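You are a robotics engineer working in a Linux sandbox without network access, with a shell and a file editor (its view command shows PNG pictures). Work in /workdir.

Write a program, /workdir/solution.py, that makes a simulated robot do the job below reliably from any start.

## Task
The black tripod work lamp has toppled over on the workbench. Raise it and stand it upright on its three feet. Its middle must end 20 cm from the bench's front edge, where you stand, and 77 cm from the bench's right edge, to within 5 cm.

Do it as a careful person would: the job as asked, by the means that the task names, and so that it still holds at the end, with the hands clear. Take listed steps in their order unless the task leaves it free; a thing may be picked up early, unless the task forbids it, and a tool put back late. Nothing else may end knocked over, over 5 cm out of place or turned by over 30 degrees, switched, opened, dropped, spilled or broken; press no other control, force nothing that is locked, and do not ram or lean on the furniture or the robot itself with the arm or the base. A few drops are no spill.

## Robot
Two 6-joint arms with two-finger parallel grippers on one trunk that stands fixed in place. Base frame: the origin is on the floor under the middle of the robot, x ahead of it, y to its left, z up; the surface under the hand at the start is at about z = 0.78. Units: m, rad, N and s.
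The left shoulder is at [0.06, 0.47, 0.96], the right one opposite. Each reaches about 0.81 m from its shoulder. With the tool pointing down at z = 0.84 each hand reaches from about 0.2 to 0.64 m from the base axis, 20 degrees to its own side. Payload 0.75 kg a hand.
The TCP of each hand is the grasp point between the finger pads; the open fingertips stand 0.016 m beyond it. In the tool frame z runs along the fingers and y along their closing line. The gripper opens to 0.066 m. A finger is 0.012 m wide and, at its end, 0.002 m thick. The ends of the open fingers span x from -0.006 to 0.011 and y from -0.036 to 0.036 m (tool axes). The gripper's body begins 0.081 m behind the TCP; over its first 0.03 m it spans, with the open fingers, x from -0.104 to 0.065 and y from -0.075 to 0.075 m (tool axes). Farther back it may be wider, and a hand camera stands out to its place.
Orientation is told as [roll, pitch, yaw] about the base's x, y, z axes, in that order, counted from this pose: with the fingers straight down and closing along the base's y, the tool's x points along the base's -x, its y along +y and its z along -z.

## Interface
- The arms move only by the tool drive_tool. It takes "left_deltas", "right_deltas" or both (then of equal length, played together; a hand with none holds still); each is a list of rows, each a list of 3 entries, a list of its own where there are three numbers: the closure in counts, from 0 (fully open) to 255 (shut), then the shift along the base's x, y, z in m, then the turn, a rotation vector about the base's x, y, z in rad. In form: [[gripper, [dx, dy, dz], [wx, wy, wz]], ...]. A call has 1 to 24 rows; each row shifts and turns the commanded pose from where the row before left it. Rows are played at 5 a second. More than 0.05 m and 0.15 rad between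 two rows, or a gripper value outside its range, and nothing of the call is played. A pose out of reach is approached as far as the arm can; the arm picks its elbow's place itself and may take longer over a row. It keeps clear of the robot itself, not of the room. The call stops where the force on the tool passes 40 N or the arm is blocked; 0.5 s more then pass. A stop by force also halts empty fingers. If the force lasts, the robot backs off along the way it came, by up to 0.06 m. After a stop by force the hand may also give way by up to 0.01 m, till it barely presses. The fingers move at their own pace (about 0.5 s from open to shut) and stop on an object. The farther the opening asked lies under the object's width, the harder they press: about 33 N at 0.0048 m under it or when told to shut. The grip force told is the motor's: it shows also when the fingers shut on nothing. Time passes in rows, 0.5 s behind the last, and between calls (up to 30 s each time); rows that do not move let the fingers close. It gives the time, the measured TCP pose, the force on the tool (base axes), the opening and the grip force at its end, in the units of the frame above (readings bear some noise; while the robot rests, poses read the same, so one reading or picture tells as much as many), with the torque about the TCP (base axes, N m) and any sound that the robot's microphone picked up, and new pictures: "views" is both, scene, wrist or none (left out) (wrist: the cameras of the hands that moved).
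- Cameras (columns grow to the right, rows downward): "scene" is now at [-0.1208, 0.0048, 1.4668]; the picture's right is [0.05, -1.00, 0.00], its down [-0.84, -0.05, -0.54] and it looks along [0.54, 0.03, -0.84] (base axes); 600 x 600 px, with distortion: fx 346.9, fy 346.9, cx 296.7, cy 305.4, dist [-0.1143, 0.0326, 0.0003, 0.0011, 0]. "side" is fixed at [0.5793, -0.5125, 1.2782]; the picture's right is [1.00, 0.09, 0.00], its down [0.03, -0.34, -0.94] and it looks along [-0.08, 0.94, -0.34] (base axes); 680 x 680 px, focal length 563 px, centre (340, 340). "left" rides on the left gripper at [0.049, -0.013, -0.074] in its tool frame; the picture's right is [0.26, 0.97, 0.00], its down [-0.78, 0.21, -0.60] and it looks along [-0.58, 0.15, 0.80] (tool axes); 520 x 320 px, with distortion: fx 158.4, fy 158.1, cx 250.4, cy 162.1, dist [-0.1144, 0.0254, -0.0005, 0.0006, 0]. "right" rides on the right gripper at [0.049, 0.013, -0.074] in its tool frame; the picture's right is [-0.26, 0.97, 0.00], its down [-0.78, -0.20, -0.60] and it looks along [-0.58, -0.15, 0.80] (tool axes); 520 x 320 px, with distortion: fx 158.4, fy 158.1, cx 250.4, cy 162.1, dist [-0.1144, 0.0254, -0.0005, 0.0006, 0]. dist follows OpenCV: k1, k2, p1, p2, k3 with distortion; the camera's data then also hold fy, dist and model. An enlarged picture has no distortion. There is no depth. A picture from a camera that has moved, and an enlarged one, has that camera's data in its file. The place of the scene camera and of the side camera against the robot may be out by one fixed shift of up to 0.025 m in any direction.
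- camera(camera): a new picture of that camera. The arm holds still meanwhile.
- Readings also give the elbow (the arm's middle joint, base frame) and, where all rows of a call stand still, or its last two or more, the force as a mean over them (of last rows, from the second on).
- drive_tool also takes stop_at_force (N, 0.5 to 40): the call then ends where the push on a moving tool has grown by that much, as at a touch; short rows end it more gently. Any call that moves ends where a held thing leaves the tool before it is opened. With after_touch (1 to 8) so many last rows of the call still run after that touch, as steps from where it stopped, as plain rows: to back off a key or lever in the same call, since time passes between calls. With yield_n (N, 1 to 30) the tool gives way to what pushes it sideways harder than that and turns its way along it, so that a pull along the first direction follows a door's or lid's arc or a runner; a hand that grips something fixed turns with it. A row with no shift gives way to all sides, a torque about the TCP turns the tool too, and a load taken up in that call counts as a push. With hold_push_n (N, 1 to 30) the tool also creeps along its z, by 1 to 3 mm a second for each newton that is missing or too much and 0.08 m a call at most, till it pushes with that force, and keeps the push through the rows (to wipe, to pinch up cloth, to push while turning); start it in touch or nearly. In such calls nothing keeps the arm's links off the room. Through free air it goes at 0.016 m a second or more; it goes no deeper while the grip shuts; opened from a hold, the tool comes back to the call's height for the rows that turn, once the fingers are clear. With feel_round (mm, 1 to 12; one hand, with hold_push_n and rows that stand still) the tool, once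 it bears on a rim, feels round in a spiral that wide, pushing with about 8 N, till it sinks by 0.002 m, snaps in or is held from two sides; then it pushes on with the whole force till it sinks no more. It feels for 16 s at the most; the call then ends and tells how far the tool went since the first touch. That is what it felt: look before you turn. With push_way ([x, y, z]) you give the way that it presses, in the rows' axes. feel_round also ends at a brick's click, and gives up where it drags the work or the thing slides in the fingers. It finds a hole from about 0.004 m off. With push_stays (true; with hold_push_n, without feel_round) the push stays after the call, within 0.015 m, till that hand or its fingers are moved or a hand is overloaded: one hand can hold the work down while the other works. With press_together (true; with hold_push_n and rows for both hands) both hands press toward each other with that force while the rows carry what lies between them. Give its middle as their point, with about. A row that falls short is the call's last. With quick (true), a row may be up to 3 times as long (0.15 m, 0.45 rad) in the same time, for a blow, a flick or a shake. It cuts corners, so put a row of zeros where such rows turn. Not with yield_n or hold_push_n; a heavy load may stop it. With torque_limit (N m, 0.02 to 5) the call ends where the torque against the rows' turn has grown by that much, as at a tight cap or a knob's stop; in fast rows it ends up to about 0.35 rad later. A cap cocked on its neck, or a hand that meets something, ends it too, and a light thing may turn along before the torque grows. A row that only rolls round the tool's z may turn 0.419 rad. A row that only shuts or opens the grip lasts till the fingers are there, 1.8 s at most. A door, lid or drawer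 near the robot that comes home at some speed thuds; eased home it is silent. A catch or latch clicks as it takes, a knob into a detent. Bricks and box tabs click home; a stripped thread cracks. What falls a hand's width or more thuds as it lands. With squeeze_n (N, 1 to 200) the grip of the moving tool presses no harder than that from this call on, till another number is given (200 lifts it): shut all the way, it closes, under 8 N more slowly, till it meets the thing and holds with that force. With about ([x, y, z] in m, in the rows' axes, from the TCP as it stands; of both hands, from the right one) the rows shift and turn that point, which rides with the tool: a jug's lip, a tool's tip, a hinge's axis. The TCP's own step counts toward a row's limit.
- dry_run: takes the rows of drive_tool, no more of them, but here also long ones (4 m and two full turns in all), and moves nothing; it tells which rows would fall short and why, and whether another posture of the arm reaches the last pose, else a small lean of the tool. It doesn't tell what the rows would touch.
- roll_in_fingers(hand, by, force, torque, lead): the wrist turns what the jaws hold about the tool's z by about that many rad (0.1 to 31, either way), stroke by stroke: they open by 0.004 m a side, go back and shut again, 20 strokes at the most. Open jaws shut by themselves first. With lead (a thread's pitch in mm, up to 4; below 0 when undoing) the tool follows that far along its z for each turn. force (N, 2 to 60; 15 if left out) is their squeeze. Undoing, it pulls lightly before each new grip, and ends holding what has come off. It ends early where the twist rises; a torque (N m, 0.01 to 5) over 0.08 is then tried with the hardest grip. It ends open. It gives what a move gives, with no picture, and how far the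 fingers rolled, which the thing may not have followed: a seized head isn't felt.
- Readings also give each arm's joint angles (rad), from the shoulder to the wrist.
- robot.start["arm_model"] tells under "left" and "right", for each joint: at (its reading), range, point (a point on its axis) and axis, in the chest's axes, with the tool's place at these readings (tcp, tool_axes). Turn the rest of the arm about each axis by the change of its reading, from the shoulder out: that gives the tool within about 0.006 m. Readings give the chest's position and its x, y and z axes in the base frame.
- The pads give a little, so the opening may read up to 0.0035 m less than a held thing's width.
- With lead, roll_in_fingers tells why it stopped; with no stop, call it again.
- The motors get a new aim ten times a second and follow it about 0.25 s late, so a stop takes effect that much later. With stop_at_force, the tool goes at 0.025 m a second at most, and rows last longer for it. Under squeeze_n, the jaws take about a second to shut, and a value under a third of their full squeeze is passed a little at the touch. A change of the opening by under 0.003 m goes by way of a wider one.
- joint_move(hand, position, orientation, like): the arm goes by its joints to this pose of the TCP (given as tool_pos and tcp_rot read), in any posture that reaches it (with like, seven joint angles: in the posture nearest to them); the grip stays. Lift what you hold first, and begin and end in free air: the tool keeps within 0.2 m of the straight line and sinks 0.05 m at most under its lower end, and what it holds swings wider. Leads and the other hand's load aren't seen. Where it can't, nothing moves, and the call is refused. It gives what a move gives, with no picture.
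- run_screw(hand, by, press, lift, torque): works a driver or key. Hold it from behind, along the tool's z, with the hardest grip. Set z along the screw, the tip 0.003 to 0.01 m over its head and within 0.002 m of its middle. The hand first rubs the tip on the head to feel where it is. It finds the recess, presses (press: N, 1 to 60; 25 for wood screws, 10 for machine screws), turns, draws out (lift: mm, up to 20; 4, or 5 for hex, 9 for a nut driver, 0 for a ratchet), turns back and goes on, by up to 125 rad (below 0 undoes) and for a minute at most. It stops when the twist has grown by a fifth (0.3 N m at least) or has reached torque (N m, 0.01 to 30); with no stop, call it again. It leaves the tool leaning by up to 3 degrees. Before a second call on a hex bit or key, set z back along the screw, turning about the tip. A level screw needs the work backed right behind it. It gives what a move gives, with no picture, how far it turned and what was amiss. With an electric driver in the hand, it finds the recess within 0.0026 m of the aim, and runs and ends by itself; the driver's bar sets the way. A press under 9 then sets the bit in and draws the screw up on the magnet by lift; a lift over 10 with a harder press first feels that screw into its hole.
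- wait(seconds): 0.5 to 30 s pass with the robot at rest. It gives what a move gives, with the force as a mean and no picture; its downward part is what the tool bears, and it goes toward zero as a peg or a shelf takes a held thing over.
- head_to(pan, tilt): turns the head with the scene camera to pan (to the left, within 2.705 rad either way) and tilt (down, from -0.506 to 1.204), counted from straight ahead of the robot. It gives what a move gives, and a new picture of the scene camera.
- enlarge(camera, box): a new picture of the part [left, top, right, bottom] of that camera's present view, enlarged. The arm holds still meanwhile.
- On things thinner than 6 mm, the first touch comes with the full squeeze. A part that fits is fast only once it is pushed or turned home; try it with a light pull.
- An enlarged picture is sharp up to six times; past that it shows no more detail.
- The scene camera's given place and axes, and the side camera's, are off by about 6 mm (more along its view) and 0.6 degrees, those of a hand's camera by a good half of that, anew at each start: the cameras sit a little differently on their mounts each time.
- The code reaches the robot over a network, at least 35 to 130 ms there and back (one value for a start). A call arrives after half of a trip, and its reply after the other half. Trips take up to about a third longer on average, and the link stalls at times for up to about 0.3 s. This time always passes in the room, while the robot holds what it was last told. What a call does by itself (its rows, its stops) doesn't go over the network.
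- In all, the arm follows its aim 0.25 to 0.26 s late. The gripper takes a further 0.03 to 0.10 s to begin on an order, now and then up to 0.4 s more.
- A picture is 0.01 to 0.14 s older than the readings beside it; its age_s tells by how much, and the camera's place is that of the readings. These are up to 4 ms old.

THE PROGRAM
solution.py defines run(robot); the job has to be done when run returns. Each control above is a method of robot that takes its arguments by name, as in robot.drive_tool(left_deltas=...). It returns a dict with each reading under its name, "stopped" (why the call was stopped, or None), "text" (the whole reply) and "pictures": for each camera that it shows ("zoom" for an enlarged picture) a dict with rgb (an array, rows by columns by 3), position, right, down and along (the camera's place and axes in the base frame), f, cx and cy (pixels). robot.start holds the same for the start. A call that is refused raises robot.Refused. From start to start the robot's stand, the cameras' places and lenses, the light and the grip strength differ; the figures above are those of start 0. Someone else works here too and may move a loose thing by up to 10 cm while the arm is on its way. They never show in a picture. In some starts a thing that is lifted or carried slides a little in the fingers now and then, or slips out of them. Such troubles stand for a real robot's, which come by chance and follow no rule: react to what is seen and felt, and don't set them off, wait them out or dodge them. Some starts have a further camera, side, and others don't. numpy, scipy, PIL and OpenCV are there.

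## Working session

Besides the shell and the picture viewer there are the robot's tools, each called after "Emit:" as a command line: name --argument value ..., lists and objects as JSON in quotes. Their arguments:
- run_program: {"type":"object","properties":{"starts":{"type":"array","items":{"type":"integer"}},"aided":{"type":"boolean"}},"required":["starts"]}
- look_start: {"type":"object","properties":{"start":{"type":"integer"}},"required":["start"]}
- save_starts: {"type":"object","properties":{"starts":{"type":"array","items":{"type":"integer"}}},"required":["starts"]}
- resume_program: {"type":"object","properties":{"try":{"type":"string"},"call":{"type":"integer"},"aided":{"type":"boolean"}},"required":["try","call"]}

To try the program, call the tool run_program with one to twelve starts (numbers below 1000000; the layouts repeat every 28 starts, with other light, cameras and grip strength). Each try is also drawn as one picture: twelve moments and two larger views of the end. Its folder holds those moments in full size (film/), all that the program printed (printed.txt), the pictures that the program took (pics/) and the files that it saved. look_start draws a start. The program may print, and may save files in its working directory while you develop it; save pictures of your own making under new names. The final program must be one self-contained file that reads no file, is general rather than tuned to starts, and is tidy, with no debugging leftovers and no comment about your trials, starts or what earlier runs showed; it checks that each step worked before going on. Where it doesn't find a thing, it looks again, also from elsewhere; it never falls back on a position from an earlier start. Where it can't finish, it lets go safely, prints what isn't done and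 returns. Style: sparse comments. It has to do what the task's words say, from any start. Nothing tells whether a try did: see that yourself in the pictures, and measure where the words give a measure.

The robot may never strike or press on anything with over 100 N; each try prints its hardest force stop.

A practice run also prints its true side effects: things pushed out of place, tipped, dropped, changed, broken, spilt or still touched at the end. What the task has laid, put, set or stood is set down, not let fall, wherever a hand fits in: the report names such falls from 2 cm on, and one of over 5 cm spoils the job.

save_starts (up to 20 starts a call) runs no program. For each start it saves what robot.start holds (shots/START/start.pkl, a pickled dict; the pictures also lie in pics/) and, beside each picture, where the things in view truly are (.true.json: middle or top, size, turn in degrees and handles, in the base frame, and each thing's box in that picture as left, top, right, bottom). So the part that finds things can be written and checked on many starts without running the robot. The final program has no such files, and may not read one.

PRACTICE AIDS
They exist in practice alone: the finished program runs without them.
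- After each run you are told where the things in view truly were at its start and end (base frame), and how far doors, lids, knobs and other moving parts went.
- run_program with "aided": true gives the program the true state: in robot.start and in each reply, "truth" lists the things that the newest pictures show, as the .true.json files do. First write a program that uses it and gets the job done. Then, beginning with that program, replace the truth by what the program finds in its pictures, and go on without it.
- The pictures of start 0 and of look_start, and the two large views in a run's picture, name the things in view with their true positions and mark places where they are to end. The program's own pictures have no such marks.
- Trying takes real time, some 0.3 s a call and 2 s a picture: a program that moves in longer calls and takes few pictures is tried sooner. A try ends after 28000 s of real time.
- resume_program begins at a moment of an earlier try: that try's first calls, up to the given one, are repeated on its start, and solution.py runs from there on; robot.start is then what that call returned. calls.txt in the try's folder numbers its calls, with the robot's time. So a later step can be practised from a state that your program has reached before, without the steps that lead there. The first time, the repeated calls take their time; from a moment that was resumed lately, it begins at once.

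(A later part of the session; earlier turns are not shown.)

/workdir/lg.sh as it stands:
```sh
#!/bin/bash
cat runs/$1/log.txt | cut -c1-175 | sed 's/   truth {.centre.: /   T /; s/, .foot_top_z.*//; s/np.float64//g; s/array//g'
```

View /workdir/runs/017_start19/film.png

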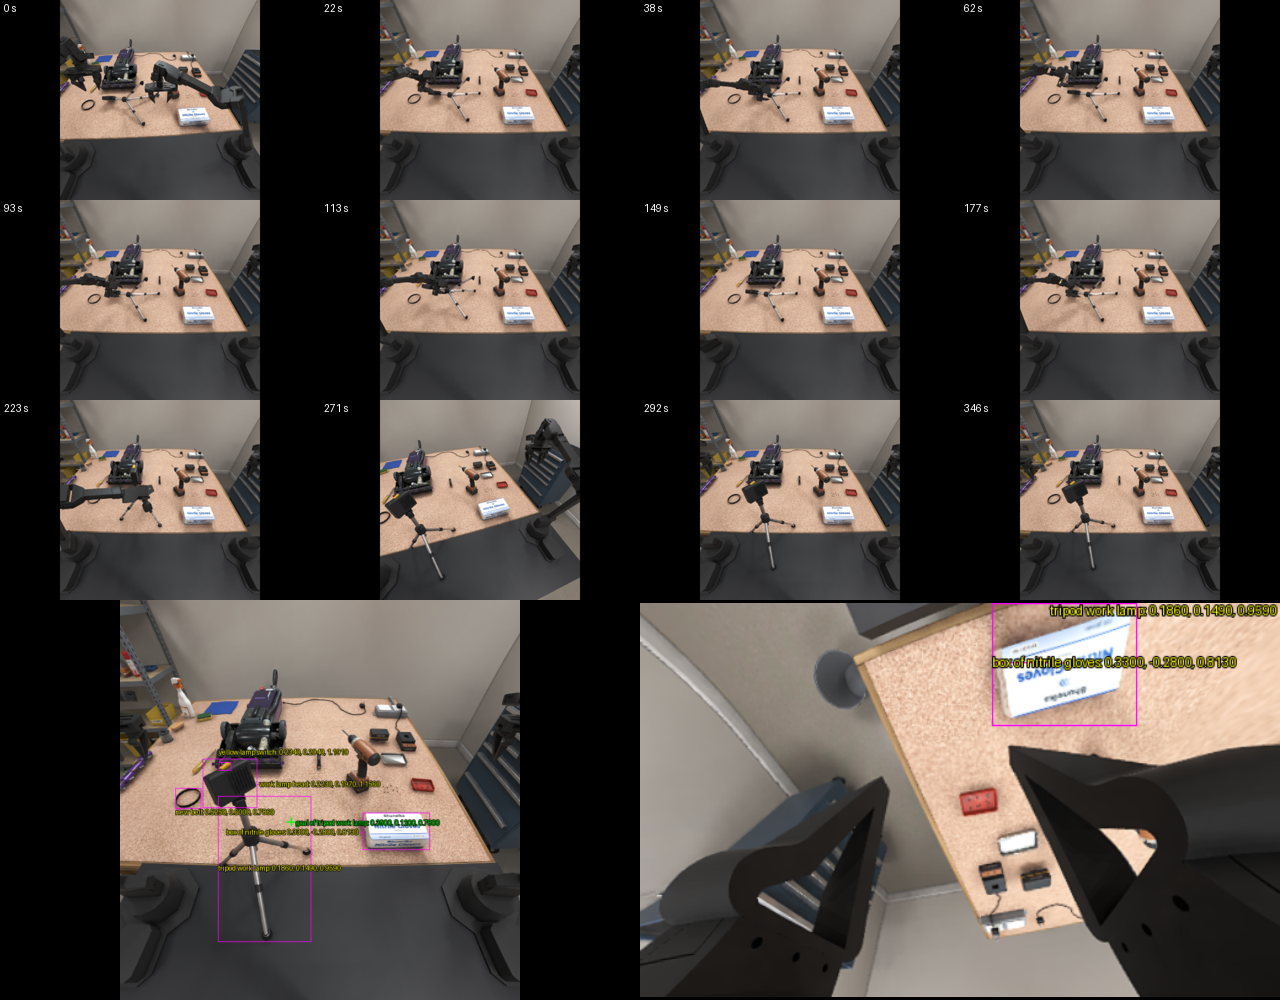

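```bash
cd /workdir && ls && wc -l src/*.py && ./lg.sh 017_start19 | sed -n '55,$p' | cut -c1-260
```

```text
ba.pkl
ba.py
bench0.pkl
benches.pkl
dev.py
exp1.py
exp_common.py
fits.pkl
hover.pkl
lg.sh
mkdrop.py
mont.py
o1.txt
o2.txt
pics
runs
shape.py
shots
sm.sh
solution.py
src
src_v1
src_v2
src_v3
start0
t1.py
t10.py
t11.py
t12.py
t13.py
t14.py
t15.py
t16.py
t17.py
t18.py
t19.py
t2.py
t20.py
t21.py
t22.py
t3.py
t4.py
t5.py
t6.py
t7.py
t8.py
t9.py
tab.py
tri.py
v
  164 src/a_geom.py
  213 src/b_vision.py
   81 src/c_bench.py
  154 src/d_arm.py
  145 src/e_plan.py
  283 src/f_job.py
 1040 total
  t 72.9 l [0.337 0.48  1.182] err [ 8. -1. 10.] [ 1.  2. -2.] lead [-10.   3. -13.] [-2. -2.  3.] F [ 0. -1. -7.] w 0.0661 q [-0.1 -0.2  1.4 -0.   2.  -0.1] 
search 6.7 [0.511 0.246 0.866] 98.0
   T [0.527, 0.204, 0.856], 'yaw': -1.0, 'tilt': 98
look [1.  0.8 0.8 0.7 0.9 1.  1.  0.5 0.6 0. ] 7.3 hub [0.51  0.246 0.866] d [-1. -0.  1.] [0. 0. 0.] lean 97.7 head 0.0 0 [ 4.4 -0.3  0. ] low -0.0
miss inf
plan ('left', 57) [0.389 0.116] 0.0 [ 0.33 -0.51 -0.8 ] 0.9659258262890682 [ 0.83  0.5  -0.26] [[0.29, -0.03], [0.55, 0.13], [0.29, 0.27]]
  way 27 0.114 0.27
  t 87.2 l [0.45  0.334 1.013] err [-12.  11.  31.] [-3.  8.  6.] lead [ -4.   0. -23.] [-1.  3.  0.] F [2. 1. 8.] w 0.0661 q [ 0.  -0.   1.9  0.7  1.  -2. ] 
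  t 88.4 l [0.456 0.326 0.992] err [-6.  3. 10.] [-2.  1. -0.] lead [ -3.   0. -23.] [-0.  3.  0.] F [2. 1. 6.] w 0.0661 q [ 0.1 -0.   2.   0.7  0.9 -2.3] 
   T [0.527, 0.204, 0.856], 'yaw': -1.0, 'tilt': 98
look [1.  0.8 0.8 0.7 0.9 1.  1.  0.4 0.5 0. ] 7.1 hub [0.511 0.246 0.865] d [ 1. -0. -1.] [-0.  0. -0.] lean 97.8 head 0.0 0 [ 4.6 -0.3  0. ] low -0.001
 wrist [0.9 0.9 0.  0.4 0.  0.3 1.  0.3 0.  0. ] 3.8 hub [0.506 0.245 0.866] d [-4. -1.  1.] [ 0. -0. -2.] lean 97.4 head 0.0 0 [4.2 0.1 0.3] low -0.001
   off [  6.  -2. 161.] [0. 1. 3.]
  t 93.4 l [0.476 0.292 0.93 ] err [-3.  0. -5.] [-0.  1. -0.] lead [ -0.  -0. -17.] [-0.  2.  1.] F [-13.   3.   0.] w 0.0661 q [ 0.2  0.2  2.   0.8  0.7 -2.4] 
 wrist [0.5 0.8 0.  0.5 0.  0.4 1.  0.  0.  0. ] 3.1 hub [0.507 0.247 0.866] d [ 1.  2. -0.] [0. 0. 0.] lean 97.4 head 0.0 0 [3.6 0.1 0.2] low -0.001
   off [ 2.  7. 86.] [-1.  1. -0.]
  t 96.0 l [0.494 0.271 0.899] err [-1.  1. -0.] [ 0.  0. -0.] lead [  1.  -1. -17.] [-0.  2.  1.] F [-12.   3.   2.] w 0.0661 q [ 0.2  0.3  1.9  0.9  0.6 -2.4] 
 wrist [0.1 0.9 0.  0.5 0.  0.4 1.  0.  0.  0. ] 2.9 hub [0.508 0.247 0.866] d [ 1.  0. -1.] [ 0. -0.  0.] lean 97.2 head 0.0 0 [3.1 0.  0.2] low -0.003
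   off [ 1.  2. 46.] [-0.  0.  0.]
  t 98.4 l [0.504 0.256 0.875] err [-1.  0. -0.] [ 0. -0.  0.] lead [  2.  -1. -17.] [-1.  2.  1.] F [-13.   5.   4.] w 0.0661 q [ 0.2  0.4  1.9  0.9  0.5 -2.5] 
 wrist [0.  0.3 0.  0.4 0.  0.3 0.9 0.  0.  0. ] 1.8 hub [0.508 0.248 0.866] d [0. 1. 0.] [-0. -1.  1.] lean 97.2 head 0.0 0 [2.6 0.  0.2] low -0.004
   off [ 1.  1. 15.] [-0. -0. -1.]
  t 100.4 l [0.511 0.249 0.862] err [ 1.  0. -1.] [ 0.  0. -0.] lead [  1.  -1. -16.] [-1.  2.  1.] F [-11.   4.   4.] w 0.0661 q [ 0.3  0.4  1.9  1.   0.5 -2.5] 
 wrist [0.  0.  0.2 0.1 0.  0.  0.5 0.  0.  0. ] 0.8 hub [0.509 0.248 0.864] d [ 0.  0. -1.] [ 2. -2. -5.] lean 94.7 head 0.0 0 [2.2 0.  0.2] low -0.017
   T [0.527, 0.204, 0.856], 'yaw': -1.0, 'tilt': 98
look [1.  0.8 0.9 0.7 0.9 1.  0.8 0.  0.3 0. ] 6.5 hub [0.51  0.246 0.866] d [-1.  0.  1.] [0. 0. 0.] lean 97.7 head 0.0 0 [ 2.6 -0.1  0.2] low -0.0
   off [-1. -0. -1.] [-0. -0. -0.]
  t 106.7 l [0.513 0.247 0.863] err [ 2. -2.  1.] [-0. -0. -0.] lead [ -1.   0. -17.] [-0.  2.  1.] F [-10.   2.   1.] w 0.0419 q [ 0.3  0.4  1.9  1.   0.5 -2.5] 
   T [0.527, 0.204, 0.856], 'yaw': -1.0, 'tilt': 98
look [1.  0.8 0.9 0.8 1.  1.  0.4 0.1 0.4 0. ] 6.2 hub [0.51  0.245 0.866] d [ 0. -0. -0.] [ 0.  0. -0.] lean 97.7 head 0.0 0 [ 2.6 -0.1  0.2] low -0.0
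 shift [-0.0012 -0.02    0.0123]
  t 110.0 l [0.505 0.249 0.874] err [ -7.   3. -29.] [ 1.  3. -0.] lead [ 6. -2. 12.] [-2. -1.  1.] F [ -1.   1. -18.] w 0.0413 q [ 0.3  0.4  1.9  0.8  0.6 -2.3] 
   T [0.521, 0.207, 0.865], 'yaw': -5.0, 'tilt': 95
look [1.  0.8 0.9 0.6 0.8 1.  0.4 0.  0.6 0. ] 6.2 hub [0.503 0.248 0.878] d [-0.  0.  1.] [ 1. -3.  2.] lean 95.2 head 0.0 0 [ 2.8 -0.3  0.1] low -0.0
  t 112.9 l [0.506 0.249 0.914] err [ 1. -0. -1.] [0. 0. 0.] lead [ 5. -2. 13.] [-2. -1.  1.] F [ -0.  -1. -18.] w 0.0414 q [ 0.3  0.3  1.8  0.7  0.7 -2.2] 
   T [0.529, 0.209, 0.896], 'yaw': -26.0, 'tilt': 84
look [1.  0.8 0.9 0.5 1.  1.  0.6 0.1 0.7 0. ] 6.4 hub [0.504 0.247 0.917] d [ 0. -1. -1.] [11. -4.  7.] lean 83.7 head 0.0 0 [ 3.1 -0.5  0.1] low 0.001
  t 115.8 l [0.51  0.248 0.952] err [ 4. -1. -1.] [ 0.  0. -0.] lead [ 2. -1. 14.] [-2. -1.  1.] F [  0.   0. -17.] w 0.0414 q [ 0.3  0.3  1.8  0.6  0.8 -2.1] 
   T [0.538, 0.212, 0.928], 'yaw': -42.0, 'tilt': 74
look [0.9 0.9 0.9 0.8 0.8 1.  0.3 0.  0.6 0. ] 6.1 hub [0.509 0.245 0.953] d [ 1. -0. -2.] [10. -4.  6.] lean 73.4 head 0.0 0 [ 3.3 -0.6  0.1] low 0.0
TROUBLE the lamp does not come off the bench
   T [0.538, 0.212, 0.929], 'yaw': -43.0, 'tilt': 74
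look [0.9 0.9 0.9 0.8 0.7 1.  0.3 0.  0.6 0. ] 6.1 hub [0.509 0.245 0.954] d [ 0. -0.  1.] [-0. -0.  0.] lean 73.4 head 0.0 0 [ 3.4 -0.7  0.1] low 0.001
  t 121.9 l [0.513 0.246 0.922] err [ 3. -1. 23.] [-1. -3.  2.] lead [ -1.   0. -10.] [-1.  2. -0.] F [ 0. -1. -3.] w 0.0404 q [ 0.1  0.5  1.7  1.2  1.1 -2.7] 
   T [0.523, 0.203, 0.918], 'yaw': -3.0, 'tilt': 96
look [1.  1.  1.  0.  0.6 1.  0.4 0.1 0.4 0. ] 5.4 hub [0.506 0.244 0.927] d [-6. -1.  2.] [ 1. -3. -2.] lean 95.3 head 0.0 0 [ 3.3 -0.6  0.1] low 0.041
  t 125.4 l [0.513 0.245 0.89 ] err [-1. -1.  1.] [-1.  0. -0.] lead [ -1.   2. -11.] [-0.  2.  0.] F [ 1.  0. -2.] w 0.0404 q [ 0.1  0.6  1.7  1.2  1.1 -2.8] 
  t 126.6 l [0.513 0.244 0.885] err [ 0. -0.  2.] [ 0. -0. -0.] lead [ -1.   2. -13.] [-0.  2.  0.] F [ 3. -0. -1.] w 0.0404 q [ 0.1  0.6  1.7  1.2  1.1 -2.8] 
  t 127.8 l [0.513 0.245 0.877] err [-0.  1. -1.] [-0.  0.  0.] lead [ -0.   1. -12.] [-0.  2.  0.] F [ 1.  1. -0.] w 0.0404 q [ 0.1  0.6  1.7  1.2  1.1 -2.8] 
  t 129.1 l [0.513 0.245 0.871] err [ 1. -0.  1.] [-0.  0.  0.] lead [ -1.   2. -13.] [-0.  2. -0.] F [ 2. -0. -0.] w 0.0404 q [ 0.1  0.6  1.7  1.2  1.1 -2.8] 
  t 130.3 l [0.513 0.245 0.865] err [-0.  0.  1.] [-0.  0.  0.] lead [ -1.   2. -15.] [-0.  1. -0.] F [1. 1. 0.] w 0.0404 q [ 0.1  0.6  1.7  1.2  1.1 -2.8] 
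  t 131.5 l [0.514 0.244 0.863] err [ 1. -0.  5.] [-0. -0.  0.] lead [ -2.   2. -19.] [ 0.  2. -1.] F [-3.  0.  5.] w 0.0404 q [ 0.1  0.6  1.7  1.2  1.1 -2.8] 
  t 132.7 l [0.515 0.243 0.861] err [ 1. -1.  5.] [-1. -1.  0.] lead [ -3.   3. -24.] [ 1.  2. -1.] F [ 2. -2.  5.] w 0.04 q [ 0.1  0.6  1.7  1.3  1.1 -2.8] 
  t 133.9 l [0.517 0.243 0.859] err [ 1. -1.  5.] [-0. -0.  0.] lead [ -4.   4. -29.] [ 1.  3. -1.] F [-1. -2. 10.] w 0.04 q [ 0.1  0.6  1.7  1.3  1.1 -2.9] 
  t 135.1 l [0.517 0.242 0.858] err [ 1. -1.  6.] [-0. -0.  0.] lead [ -5.   4. -36.] [ 1.  3. -1.] F [-17.   2.  19.] w 0.04 q [ 0.1  0.7  1.7  1.3  1.1 -2.9] 
  t 136.5 l [0.518 0.242 0.858] err [ 0. -0.  0.] [ 0. -0.  0.] lead [-0.  0. -0.] [-0.  0. -0.] F [ 18.   0. -10.] w 0.0399 q [ 0.1  0.6  1.7  1.3  1.  -2.9] 
  t 137.3 l [0.517 0.242 0.859] err [-0.  0.  0.] [ 0. -0.  0.] lead [ 0. -0. -0.] [-0.  0. -0.] F [ 17.   0. -10.] w 0.0399 q [ 0.1  0.6  1.7  1.3  1.  -2.9] 
  t 138.9 l [0.517 0.241 0.861] err [ 0. -1.  3.] [-0. -0.  0.] lead [ 0.  1. -3.] [-0.  1. -0.] F [ 9. -1. -8.] w 0.0659 q [ 0.1  0.6  1.7  1.3  1.  -2.9] 
  t 141.5 l [0.507 0.333 0.927] err [ 0. -2.  0.] [-1.  0.  0.] lead [ 0.  3. -3.] [ 1.  0. -1.] F [-2. -1. -9.] w 0.0659 q [-0.1  0.5  1.7  1.1  1.3 -2.8] 
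   T [0.529, 0.224, 0.856], 'yaw': -1.0, 'tilt': 98
look [1.  0.8 0.9 0.6 0.9 1.  1.  0.4 0.2 0. ] 6.8 hub [0.513 0.266 0.866] d [  7.  22. -61.] [-1.  5. -0.] lean 97.8 head 0.0 0 [ 3.6 -0.5  0.1] low -0.0
  way 36 0.089 0.37
  t 149.3 l [0.257 0.38  1.429] err [ -72. -100.  257.] [-20. -86. -98.] lead [-10.  -4. -25.] [ 1.  3. -1.] F [ 6.  5. 14.] w 0.0659 q [-0.7 -0.3  1.2  1.6  2.  -1.7] 
  t 154.3 l [0.33  0.478 1.19 ] err [ 1. -2. 18.] [ 1.  2. -3.] lead [ -1.   5. -21.] [-2. -1.  3.] F [-10.  -0. -10.] w 0.0659 q [-0.1 -0.2  1.4 -0.   2.  -0.1] 
search 6.7 [0.514 0.266 0.865] 98.0
   T [0.529, 0.224, 0.856], 'yaw': -1.0, 'tilt': 98
look [1.  0.8 0.9 0.6 1.  1.  1.  0.4 0.6 0. ] 7.2 hub [0.513 0.266 0.866] d [-1. -0.  1.] [-0. -0.  0.] lean 97.7 head 0.0 0 [ 4.  -0.5 -0. ] low -0.0
miss inf
plan ('left', 152) [0.389 0.116] 0.0 [ 0.11 -0.68 -0.73] 0.8660254037844387 [ 0.76  0.41 -0.5 ] [[0.27, -0.01], [0.54, 0.1], [0.32, 0.29]]
  way 30 0.09 0.31
  t 167.9 l [0.477 0.384 1.017] err [-22.  15.  45.] [ 5. 15. 12.] lead [ -4.   3. -22.] [-1.  3.  1.] F [3. 0. 6.] w 0.0659 q [-0.1  0.2  1.6  0.6  1.4 -2. ] 
  t 169.7 l [0.501 0.371 0.973] err [2. 2. 2.] [-0.  1. -0.] lead [ -3.   3. -22.] [-0.  2.  0.] F [3. 0. 6.] w 0.0659 q [-0.1  0.3  1.7  0.8  1.3 -2.4] 
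   T [0.529, 0.224, 0.856], 'yaw': -1.0, 'tilt': 98
look [1.  0.8 0.9 0.5 1.  1.  1.  0.4 0.5 0. ] 7.1 hub [0.513 0.266 0.866] d [-0. -0.  0.] [ 0. -0. -0.] lean 97.7 head 0.0 0 [ 4.3 -0.5 -0.1] low -0.0
 wrist [0.4 1.  0.  0.4 0.  0.1 1.  1.  0.  0. ] 3.9 hub [0.512 0.263 0.868] d [-2. -2.  2.] [-1. -1. -2.] lean 97.8 head 0.0 0 [ 4.7 -0.6  0.6] low -0.001
   off [ -3.  -0. 153.] [-1.  0.  3.]
  t 173.9 l [0.506 0.33  0.929] err [ 2.  4. -0.] [-0. -0.  0.] lead [ -5.  -1. -22.] [-0.  3.  0.] F [4. 1. 5.] w 0.0659 q [-0.   0.4  1.7  0.9  1.1 -2.5] 
 wrist [0.3 1.  0.  0.3 0.  0.2 1.  0.1 0.  0. ] 2.9 hub [0.512 0.264 0.866] d [ 1.  1. -2.] [0. 0. 0.] lean 97.7 head 0.0 0 [ 4.2 -0.5  0.6] low -0.003
   off [-2. -2. 93.] [ 0.  0. -0.]
  t 176.7 l [0.506 0.295 0.894] err [-4. -1. -1.] [-0. -0. -0.] lead [ -1.   0. -21.] [0. 3. 0.] F [-2.  1.  4.] w 0.0659 q [ 0.   0.5  1.8  0.9  1.  -2.5] 
 wrist [-0.2  0.8  0.   0.3  0.   0.1  0.8  0.   0.   0. ] 1.9 hub [0.513 0.265 0.865] d [ 1.  0. -1.] [0. 0. 0.] lean 97.7 head 0.0 0 [ 3.6 -0.4  0.5] low -0.003
   off [ 3.  3. 44.] [ 0.  0. -0.]
  t 179.2 l [0.51  0.277 0.872] err [-3.  1. -1.] [-0.  1. -0.] lead [  2.  -1. -20.] [0. 2. 0.] F [-14.   3.   3.] w 0.0659 q [ 0.1  0.5  1.7  1.   1.  -2.6] 
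 wrist [ 0.2  0.   0.  -0.1  0.   0.1  0.4  0.   0.   0. ] 0.5 hub [0.513 0.266 0.866] d [-0.  1.  0.] [-0.  0. -0.] lean 97.9 head 0.0 0 [ 3.  -0.3  0.5] low -0.002
   T [0.529, 0.224, 0.856], 'yaw': -1.0, 'tilt': 98
look [1.  0.8 0.9 0.5 1.  1.  1.  0.6 0.5 0. ] 7.2 hub [0.513 0.266 0.866] d [ 0.  0. -0.] [-0.  0.  0.] lean 97.8 head 0.0 0 [ 4.1 -0.2  0.7] low -0.0
   off [ 0.  4. 15.] [-0.  0.  0.]
  t 184.9 l [0.514 0.266 0.862] err [-0.  0. -0.] [0. 0. 0.] lead [  2.  -1. -19.] [-0.  2.  0.] F [-14.   3.   4.] w 0.0659 q [ 0.1  0.5  1.7  1.   0.9 -2.6] 
 wrist [0.  0.  0.1 0.1 0.  0.  0.5 0.  0.  0. ] 0.8 hub [0.513 0.267 0.865] d [-0.  2. -0.] [-1.  0. -2.] lean 98.7 head 0.0 0 [ 3.5 -0.2  0.6] low 0.0
   T [0.529, 0.224, 0.856], 'yaw': -1.0, 'tilt': 98
look [1.  0.8 0.9 0.5 1.  1.  1.  0.4 0.5 0. ] 7.0 hub [0.513 0.266 0.866] d [ 0. -0.  0.] [ 0. -0. -0.] lean 97.7 head 0.0 0 [ 4.3 -0.2  0.8] low -0.0
   off [-0.  1. -0.] [-0. -0.  0.]
  t 190.1 l [0.516 0.265 0.862] err [ 2. -1.  0.] [-0. -0.  0.] lead [  0.   0. -19.] [ 0.  2. -0.] F [-3.  3.  4.] w 0.0413 q [ 0.1  0.5  1.7  1.   0.9 -2.6] 
   T [0.529, 0.224, 0.856], 'yaw': -1.0, 'tilt': 98
look [1.  0.8 0.9 0.6 1.  1.  0.4 0.1 0.5 0. ] 6.3 hub [0.513 0.266 0.866] d [-1.  0.  0.] [ 0. -0.  0.] lean 97.7 head 0.0 0 [ 4.4 -0.3  0.7] low -0.0
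 shift [-0.003  -0.0178  0.013 ]
  t 193.1 l [0.509 0.269 0.871] err [ -5.   2. -32.] [ 1.  3. -0.] lead [ 6. -1. 13.] [-1. -1.  0.] F [ -2.   1. -17.] w 0.0408 q [ 0.1  0.5  1.7  0.9  1.  -2.5] 
   T [0.524, 0.226, 0.863], 'yaw': -5.0, 'tilt': 97
look [1.  0.8 1.  0.5 0.9 1.  0.4 0.1 0.5 0. ] 6.3 hub [0.507 0.268 0.875] d [-0.  0.  1.] [ 0. -2.  0.] lean 96.7 head 0.0 0 [ 4.4 -0.4  0.7] low -0.0
  t 196.0 l [0.511 0.268 0.913] err [ 2. -1.  1.] [-0.  0. -0.] lead [ 4. -0. 11.] [-1. -1.  0.] F [ -1.  -2. -17.] w 0.0408 q [ 0.1  0.5  1.7  0.9  1.  -2.4] 
   T [0.528, 0.225, 0.896], 'yaw': -27.0, 'tilt': 86
look [1.  0.8 1.  0.  1.  1.  0.4 0.  0.5 0. ] 5.8 hub [0.509 0.266 0.916] d [-0. -1. -0.] [11. -3.  2.] lean 85.6 head 0.0 0 [ 4.2 -0.5  0.6] low 0.0
  t 198.5 l [0.514 0.268 0.95 ] err [ 4. -0. -2.] [0. 0. 0.] lead [ 0. -0. 14.] [-1. -1.  0.] F [ -0.   0. -16.] w 0.0411 q [ 0.1  0.4  1.6  0.8  1.1 -2.3] 
   T [0.532, 0.225, 0.933], 'yaw': -27.0, 'tilt': 86
look [1.  1.  1.  0.  0.8 1.  0.2 0.  0.5 0. ] 5.6 hub [0.513 0.266 0.954] d [ 0.  0. -0.] [ 0. -0.  0.] lean 85.4 head 0.0 0 [ 4.1 -0.7  0.5] low 0.037
  t 203.0 l [0.471 0.217 1.011] err [ 5. -2.  3.] [ 0.  1. -2.] lead [-5.  2. 11.] [-1. -1.  2.] F [  2.   1. -17.] w 0.0411 q [ 0.4  0.2  1.6  0.3  1.1 -1.9] 
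   T [0.487, 0.178, 0.976], 'yaw': -71.0, 'tilt': 61
look [1.  1.  1.  1.  1.  1.  0.2 0.  0.3 0. ] 6.5 hub [0.47  0.214 1.011] d [ 1.  1. -2.] [ 2. -1.  1.] lean 60.7 head 0.0 0 [ 3.9 -0.7  0.5] low 0.031
  t 207.1 l [0.415 0.169 1.076] err [-2.  1. 20.] [-1. -2. -2.] lead [-3.  1. -9.] [-1. -0.  3.] F [-12.  14. -15.] w 0.0411 q [ 0.8  0.2  1.4 -0.3  1.4 -1.5] 
   T [0.436, 0.144, 1.023], 'yaw': -94.0, 'tilt': 28
look [1.  0.6 0.9 1.  0.4 1.  0.  0.  0.2 0. ] 5.1 hub [0.416 0.168 1.072] d [ 2.  1. -3.] [-0. -1.  0.] lean 28.2 head 0.0 0 [ 3.4 -0.6  0.3] low 0.046
  t 211.0 l [0.374 0.124 1.038] err [ 0. -1.  4.] [-1. -0. -0.] lead [ -3.   3. -14.] [-1. -1.  2.] F [ 1. -2. -0.] w 0.0411 q [ 1.1  0.4  1.4 -0.8  1.5 -1.3] 
   T [0.403, 0.116, 0.978], 'yaw': -101.0, 'tilt': 1
look [1.  0.1 1.  0.8 0.  1.  0.  0.  0.4 0.8] 5.1 hub [0.376 0.126 1.031] d [-1.  1. -4.] [-0. -0.  0.] lean 1.1 head 0.0 0 [4.1 0.1 0.8] low 0.032
  t 214.1 l [0.375 0.122 1.019] err [  1.  -3. -19.] [2. 1. 0.] lead [-4.  5.  6.] [-3. -2.  2.] F [ 10. -20.  -6.] w 0.0411 q [ 1.1  0.3  1.5 -0.8  1.4 -1.4] 
   T [0.399, 0.113, 0.956], 'yaw': -108.0, 'tilt': 2
look [1.  0.3 1.  0.9 0.  1.  0.  0.1 0.3 0.8] 5.4 hub [0.375 0.124 1.012] d [-2.  0.  0.] [ 0. -0. -0.] lean 2.3 head 0.0 0 [4.7 0.7 1.2] low 0.012
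  t 216.6 l [0.375 0.124 1.027] err [-1. -0. -0.] [ 0. -0. -0.] lead [-3.  6.  6.] [-3. -2.  2.] F [ 10. -20.  -6.] w 0.0411 q [ 1.1  0.3  1.5 -0.8  1.4 -1.4] 
   T [0.4, 0.114, 0.966], 'yaw': -108.0, 'tilt': 0
look [1.  0.6 1.  0.9 0.  1.  0.  0.1 0.2 0.8] 5.6 hub [0.376 0.126 1.019] d [ 1.  0. -1.] [-0.  0. -0.] lean 0.3 head 0.0 0 [5.1 1.4 1.9] low 0.024
  t 219.0 l [0.375 0.126 1.017] err [-1.  2.  5.] [-0. -0. -0.] lead [-3.  4.  1.] [-3. -2.  3.] F [  8. -16.  -5.] w 0.0411 q [ 1.1  0.3  1.5 -0.8  1.4 -1.4] 
  t 220.0 l [0.375 0.125 1.013] err [ 0. -0.  3.] [-0. -0. -0.] lead [-3.  4. -2.] [-2. -2.  3.] F [  6. -14.  -4.] w 0.0411 q [ 1.1  0.3  1.5 -0.8  1.4 -1.3] 
  t 221.0 l [0.374 0.126 1.009] err [-0.  1.  4.] [-0. -0.  0.] lead [-3.  4. -6.] [-2. -2.  3.] F [  4. -10.  -3.] w 0.0411 q [ 1.1  0.3  1.6 -0.8  1.4 -1.3] 
  t 222.1 l [0.376 0.126 1.007] err [ 1. -0.  4.] [ 0. -1. -1.] lead [ -4.   4. -10.] [-2. -1.  3.] F [  5. -14.   1.] w 0.0411 q [ 1.1  0.3  1.6 -0.8  1.4 -1.3] 
  t 223.3 l [0.377 0.124 1.005] err [ 1. -2.  5.] [-0. -1. -1.] lead [ -5.   5. -15.] [-2. -0.  4.] F [  6. -16.   4.] w 0.0411 q [ 1.1  0.3  1.6 -0.8  1.3 -1.3] 
  t 224.5 l [0.376 0.122 1.003] err [-1. -2.  5.] [-0. -1. -1.] lead [ -4.   7. -20.] [-1.  0.  4.] F [  5. -18.   9.] w 0.0411 q [ 1.1  0.3  1.6 -0.8  1.3 -1.3] 
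  t 225.7 l [0.376 0.122 1.002] err [0. 0. 7.] [-0. -1.  0.] lead [ -4.   7. -27.] [-1.  1.  4.] F [  3. -17.  14.] w 0.0411 q [ 1.1  0.3  1.6 -0.8  1.3 -1.3] 
  t 226.9 l [0.377 0.121 1.005] err [ 1. -2.  3.] [ 2.  2. -3.] lead [-1.  2. -3.] [-2. -2.  3.] F [ -4.  10. -13.] w 0.0404 q [ 1.1  0.3  1.6 -0.8  1.3 -1.4] 
   T [0.399, 0.109, 0.944], 'yaw': -110.0, 'tilt': 1
look [1.  1.  0.8 0.7 0.  1.  0.  0.1 0.2 0.8] 5.6 hub [0.376 0.123 0.998] d [-2. -1.  1.] [0. 1. 3.] lean 1.0 head 0.0 0 [5.4 1.7 2.1] low 0.001
  t 229.2 l [0.378 0.118 1.008] err [ 1. -3.  3.] [ 2.  1. -3.] lead [-1.  3. -3.] [-2. -1.  3.] F [ -5.  10. -12.] w 0.0404 q [ 1.1  0.3  1.6 -0.8  1.3 -1.4] 
  t 231.7 l [0.377 0.118 1.008] err [-1.  0. -1.] [-1. -0.  0.] lead [-0.  3. -2.] [-1. -1.  2.] F [ 2. -9.  2.] w 0.0659 q [ 1.1  0.3  1.6 -0.8  1.3 -1.4] 
  t 234.3 l [0.309 0.086 1.083] err [ 5. -3. -9.] [ 2.  0. -1.] lead [-5.  6.  6.] [-4. -1.  3.] F [  1.   2. -16.] w 0.0659 q [ 1.3  0.3  1.4 -0.8  1.6 -1.5] 
   T [0.317, 0.079, 1.005], 'yaw': -110.0, 'tilt': 6
look [-1.   0.2  0.6 -0.2  0.   0.1  0.   0.1  0.   0.8] 0.6 hub [0.406 0.093 1.019] d [ 30. -29.  21.] [-8. -2. -4.] lean 7.2 head 0.0 0 [5.5 1.9 2.2] low 0.002
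search 2.1 [0.808 0.182 0.871] 95.0
   T [0.315, 0.079, 1.009], 'yaw': -110.0, 'tilt': 6
look [0.  0.5 0.2 0.  0.  0.3 0.1 0.2 0.1 0. ] 1.5 hub [0.797 0.192 0.896] d [-11.  11.  25.] [ 5. -6. -1.] lean 87.5 head 25.0 0 [0.3 0.  0.1] low -0.019
  way 38 0.075 0.44
  t 254.6 l [0.18  0.092 1.225] err [-147. -390.   52.] [  47.  -48. -156.] lead [ -4.   2. -16.] [-1.  1.  2.] F [-2.  9. -9.] w 0.0659 q [ 1.5 -0.3  1.6 -0.6  1.3 -1.4] 
  t 260.0 l [0.435 0.314 1.378] err [ 108. -168.  205.] [ 40. -56. -59.] lead [ -8.   9. -20.] [-3.  1.  0.] F [ 6. -5. 13.] w 0.0659 q [ 0.6 -0.2  1.1 -0.6  1.3 -0.7] 
  t 264.2 l [0.333 0.485 1.198] err [ 6.  3. 25.] [3. 1. 2.] lead [-11.   3. -19.] [-2. -2.  3.] F [12. -0. 10.] w 0.0659 q [-0.1 -0.2  1.3 -0.1  2.  -0.1] 
search 1.2 [0.731 0.276 0.834] 107.0
search 0.7 [0.217 0.197 1.005] 3.0
search 0.9 [0.833 0.334 0.881] 92.0
search 0.9 [ 0.737 -0.429  0.832] 107.0
  t 294.7 l [0.292 0.352 1.256] err [-1. -1.  1.] [0. 1. 1.] lead [-10.   4. -20.] [-3. -1.  2.] F [ -3.   2. -12.] w 0.0659 q [ 0.4 -0.2  1.2  0.   2.1  0. ] 
  t 297.3 l [0.324 0.481 1.179] err [-3. -1.  6.] [-0. -1. -0.] lead [ -7.   5. -26.] [-2. -1.  2.] F [ 1. -0.  7.] w 0.0659 q [-0.1 -0.3  1.5  0.   1.9 -0.1] 
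search 2.3 [0.889 0.448 0.889] 94.0
   T [0.186, 0.149, 0.959], 'yaw': -146.0, 'tilt': 12
look [0.3 0.2 0.2 0.  0.2 0.  0.  0.4 0.1 0. ] 1.6 hub [0.969 0.459 0.868] d [ 80.  11. -20.] [ -5.  21. -11.] lean 105.3 head 50.0 0 [ 0.5 -0.6 -0.7] low -0.039
  t 308.6 l [0.217 0.255 1.251] err [ 1.  3. -4.] [1. 0. 0.] lead [ -7.   3. -22.] [-3.  1.  2.] F [-1.  3. -7.] w 0.0659 q [ 0.9 -0.3  1.2 -0.   2.  -0. ] 
  t 312.1 l [0.324 0.48  1.181] err [-3. -2.  8.] [-0. -1. -0.] lead [ -4.   5. -29.] [-2. -0.  2.] F [ 2. -2.  7.] w 0.0659 q [-0.1 -0.2  1.5  0.   1.9 -0.1] 
search 2.2 [ 0.752 -0.394  0.849] 103.0
   T [0.186, 0.149, 0.959], 'yaw': -146.0, 'tilt': 12
look [ 0.2  0.   0.4 -0.2 -0.2  0.  -0.9  0.   0.   0. ] -0.8 hub [ 0.888 -0.359  0.81 ] d [136.  35. -39.] [-12.  -4. -11.] lean 98.5 head 25.0 0 [ 0.1 -0.   0. ] low -0.078
  t 323.1 r [ 0.302 -0.37   1.253] err [ 6.  1. -2.] [-0.  1. -0.] lead [-6. -1. -5.] [-1. -1.  0.] F [ 3.  0. -4.] w 0.0661 q [ 0.4 -0.2  1.2  0.   2.1 -0. ] 
  t 325.7 r [ 0.326 -0.5    1.178] err [-4.  0.  5.] [ 0. -1.  0.] lead [ -1.  -1. -10.] [-1.  0. -0.] F [ 8.  1. 10.] w 0.0661 q [-0.1 -0.3  1.5  0.   1.9 -0.1] 
search 1.5 [ 0.835 -0.559  1.001] 3.0
   T [0.186, 0.149, 0.959], 'yaw': -146.0, 'tilt': 12
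look [ 0.   0.3  0.2  0.   0.3 -1.  -1.  -1.  -1.   0. ] -3.3 hub [ 0.892 -0.577  0.91 ] d [ 57. -19. -91.] [-18.  20.   0.] lean 28.3 head 0.0 0 [-1.9 -2.  -2. ] low -0.149
  t 337.7 r [ 0.221 -0.269  1.254] err [ 2.  1. -1.] [-0.  0. -1.] lead [-3. -2. -9.] [-1. -1.  0.] F [ 1. -0.  0.] w 0.0661 q [ 0.9 -0.2  1.2 -0.   2.   0. ] 
  t 341.2 r [ 0.326 -0.502  1.175] err [-4. -2.  2.] [ 0. -1.  1.] lead [  1.   0. -10.] [-1.  1. -0.] F [4. 1. 9.] w 0.0661 q [-0.1 -0.3  1.5  0.   1.9 -0.1] 
search 1.7 [ 0.834 -0.223  0.873] 97.0
   T [0.186, 0.149, 0.959], 'yaw': -146.0, 'tilt': 12
look [ 0.   0.2 -0.2  0.5  0.1  0.   0.1  0.  -0.6  0. ] 0.2 hub [ 0.982 -0.264  0.744] d [ 149.  -42. -129.] [-2.  3. 13.] lean 100.9 head 45.0 0 [-0.5 -1.  -1.1] low -0.137
```

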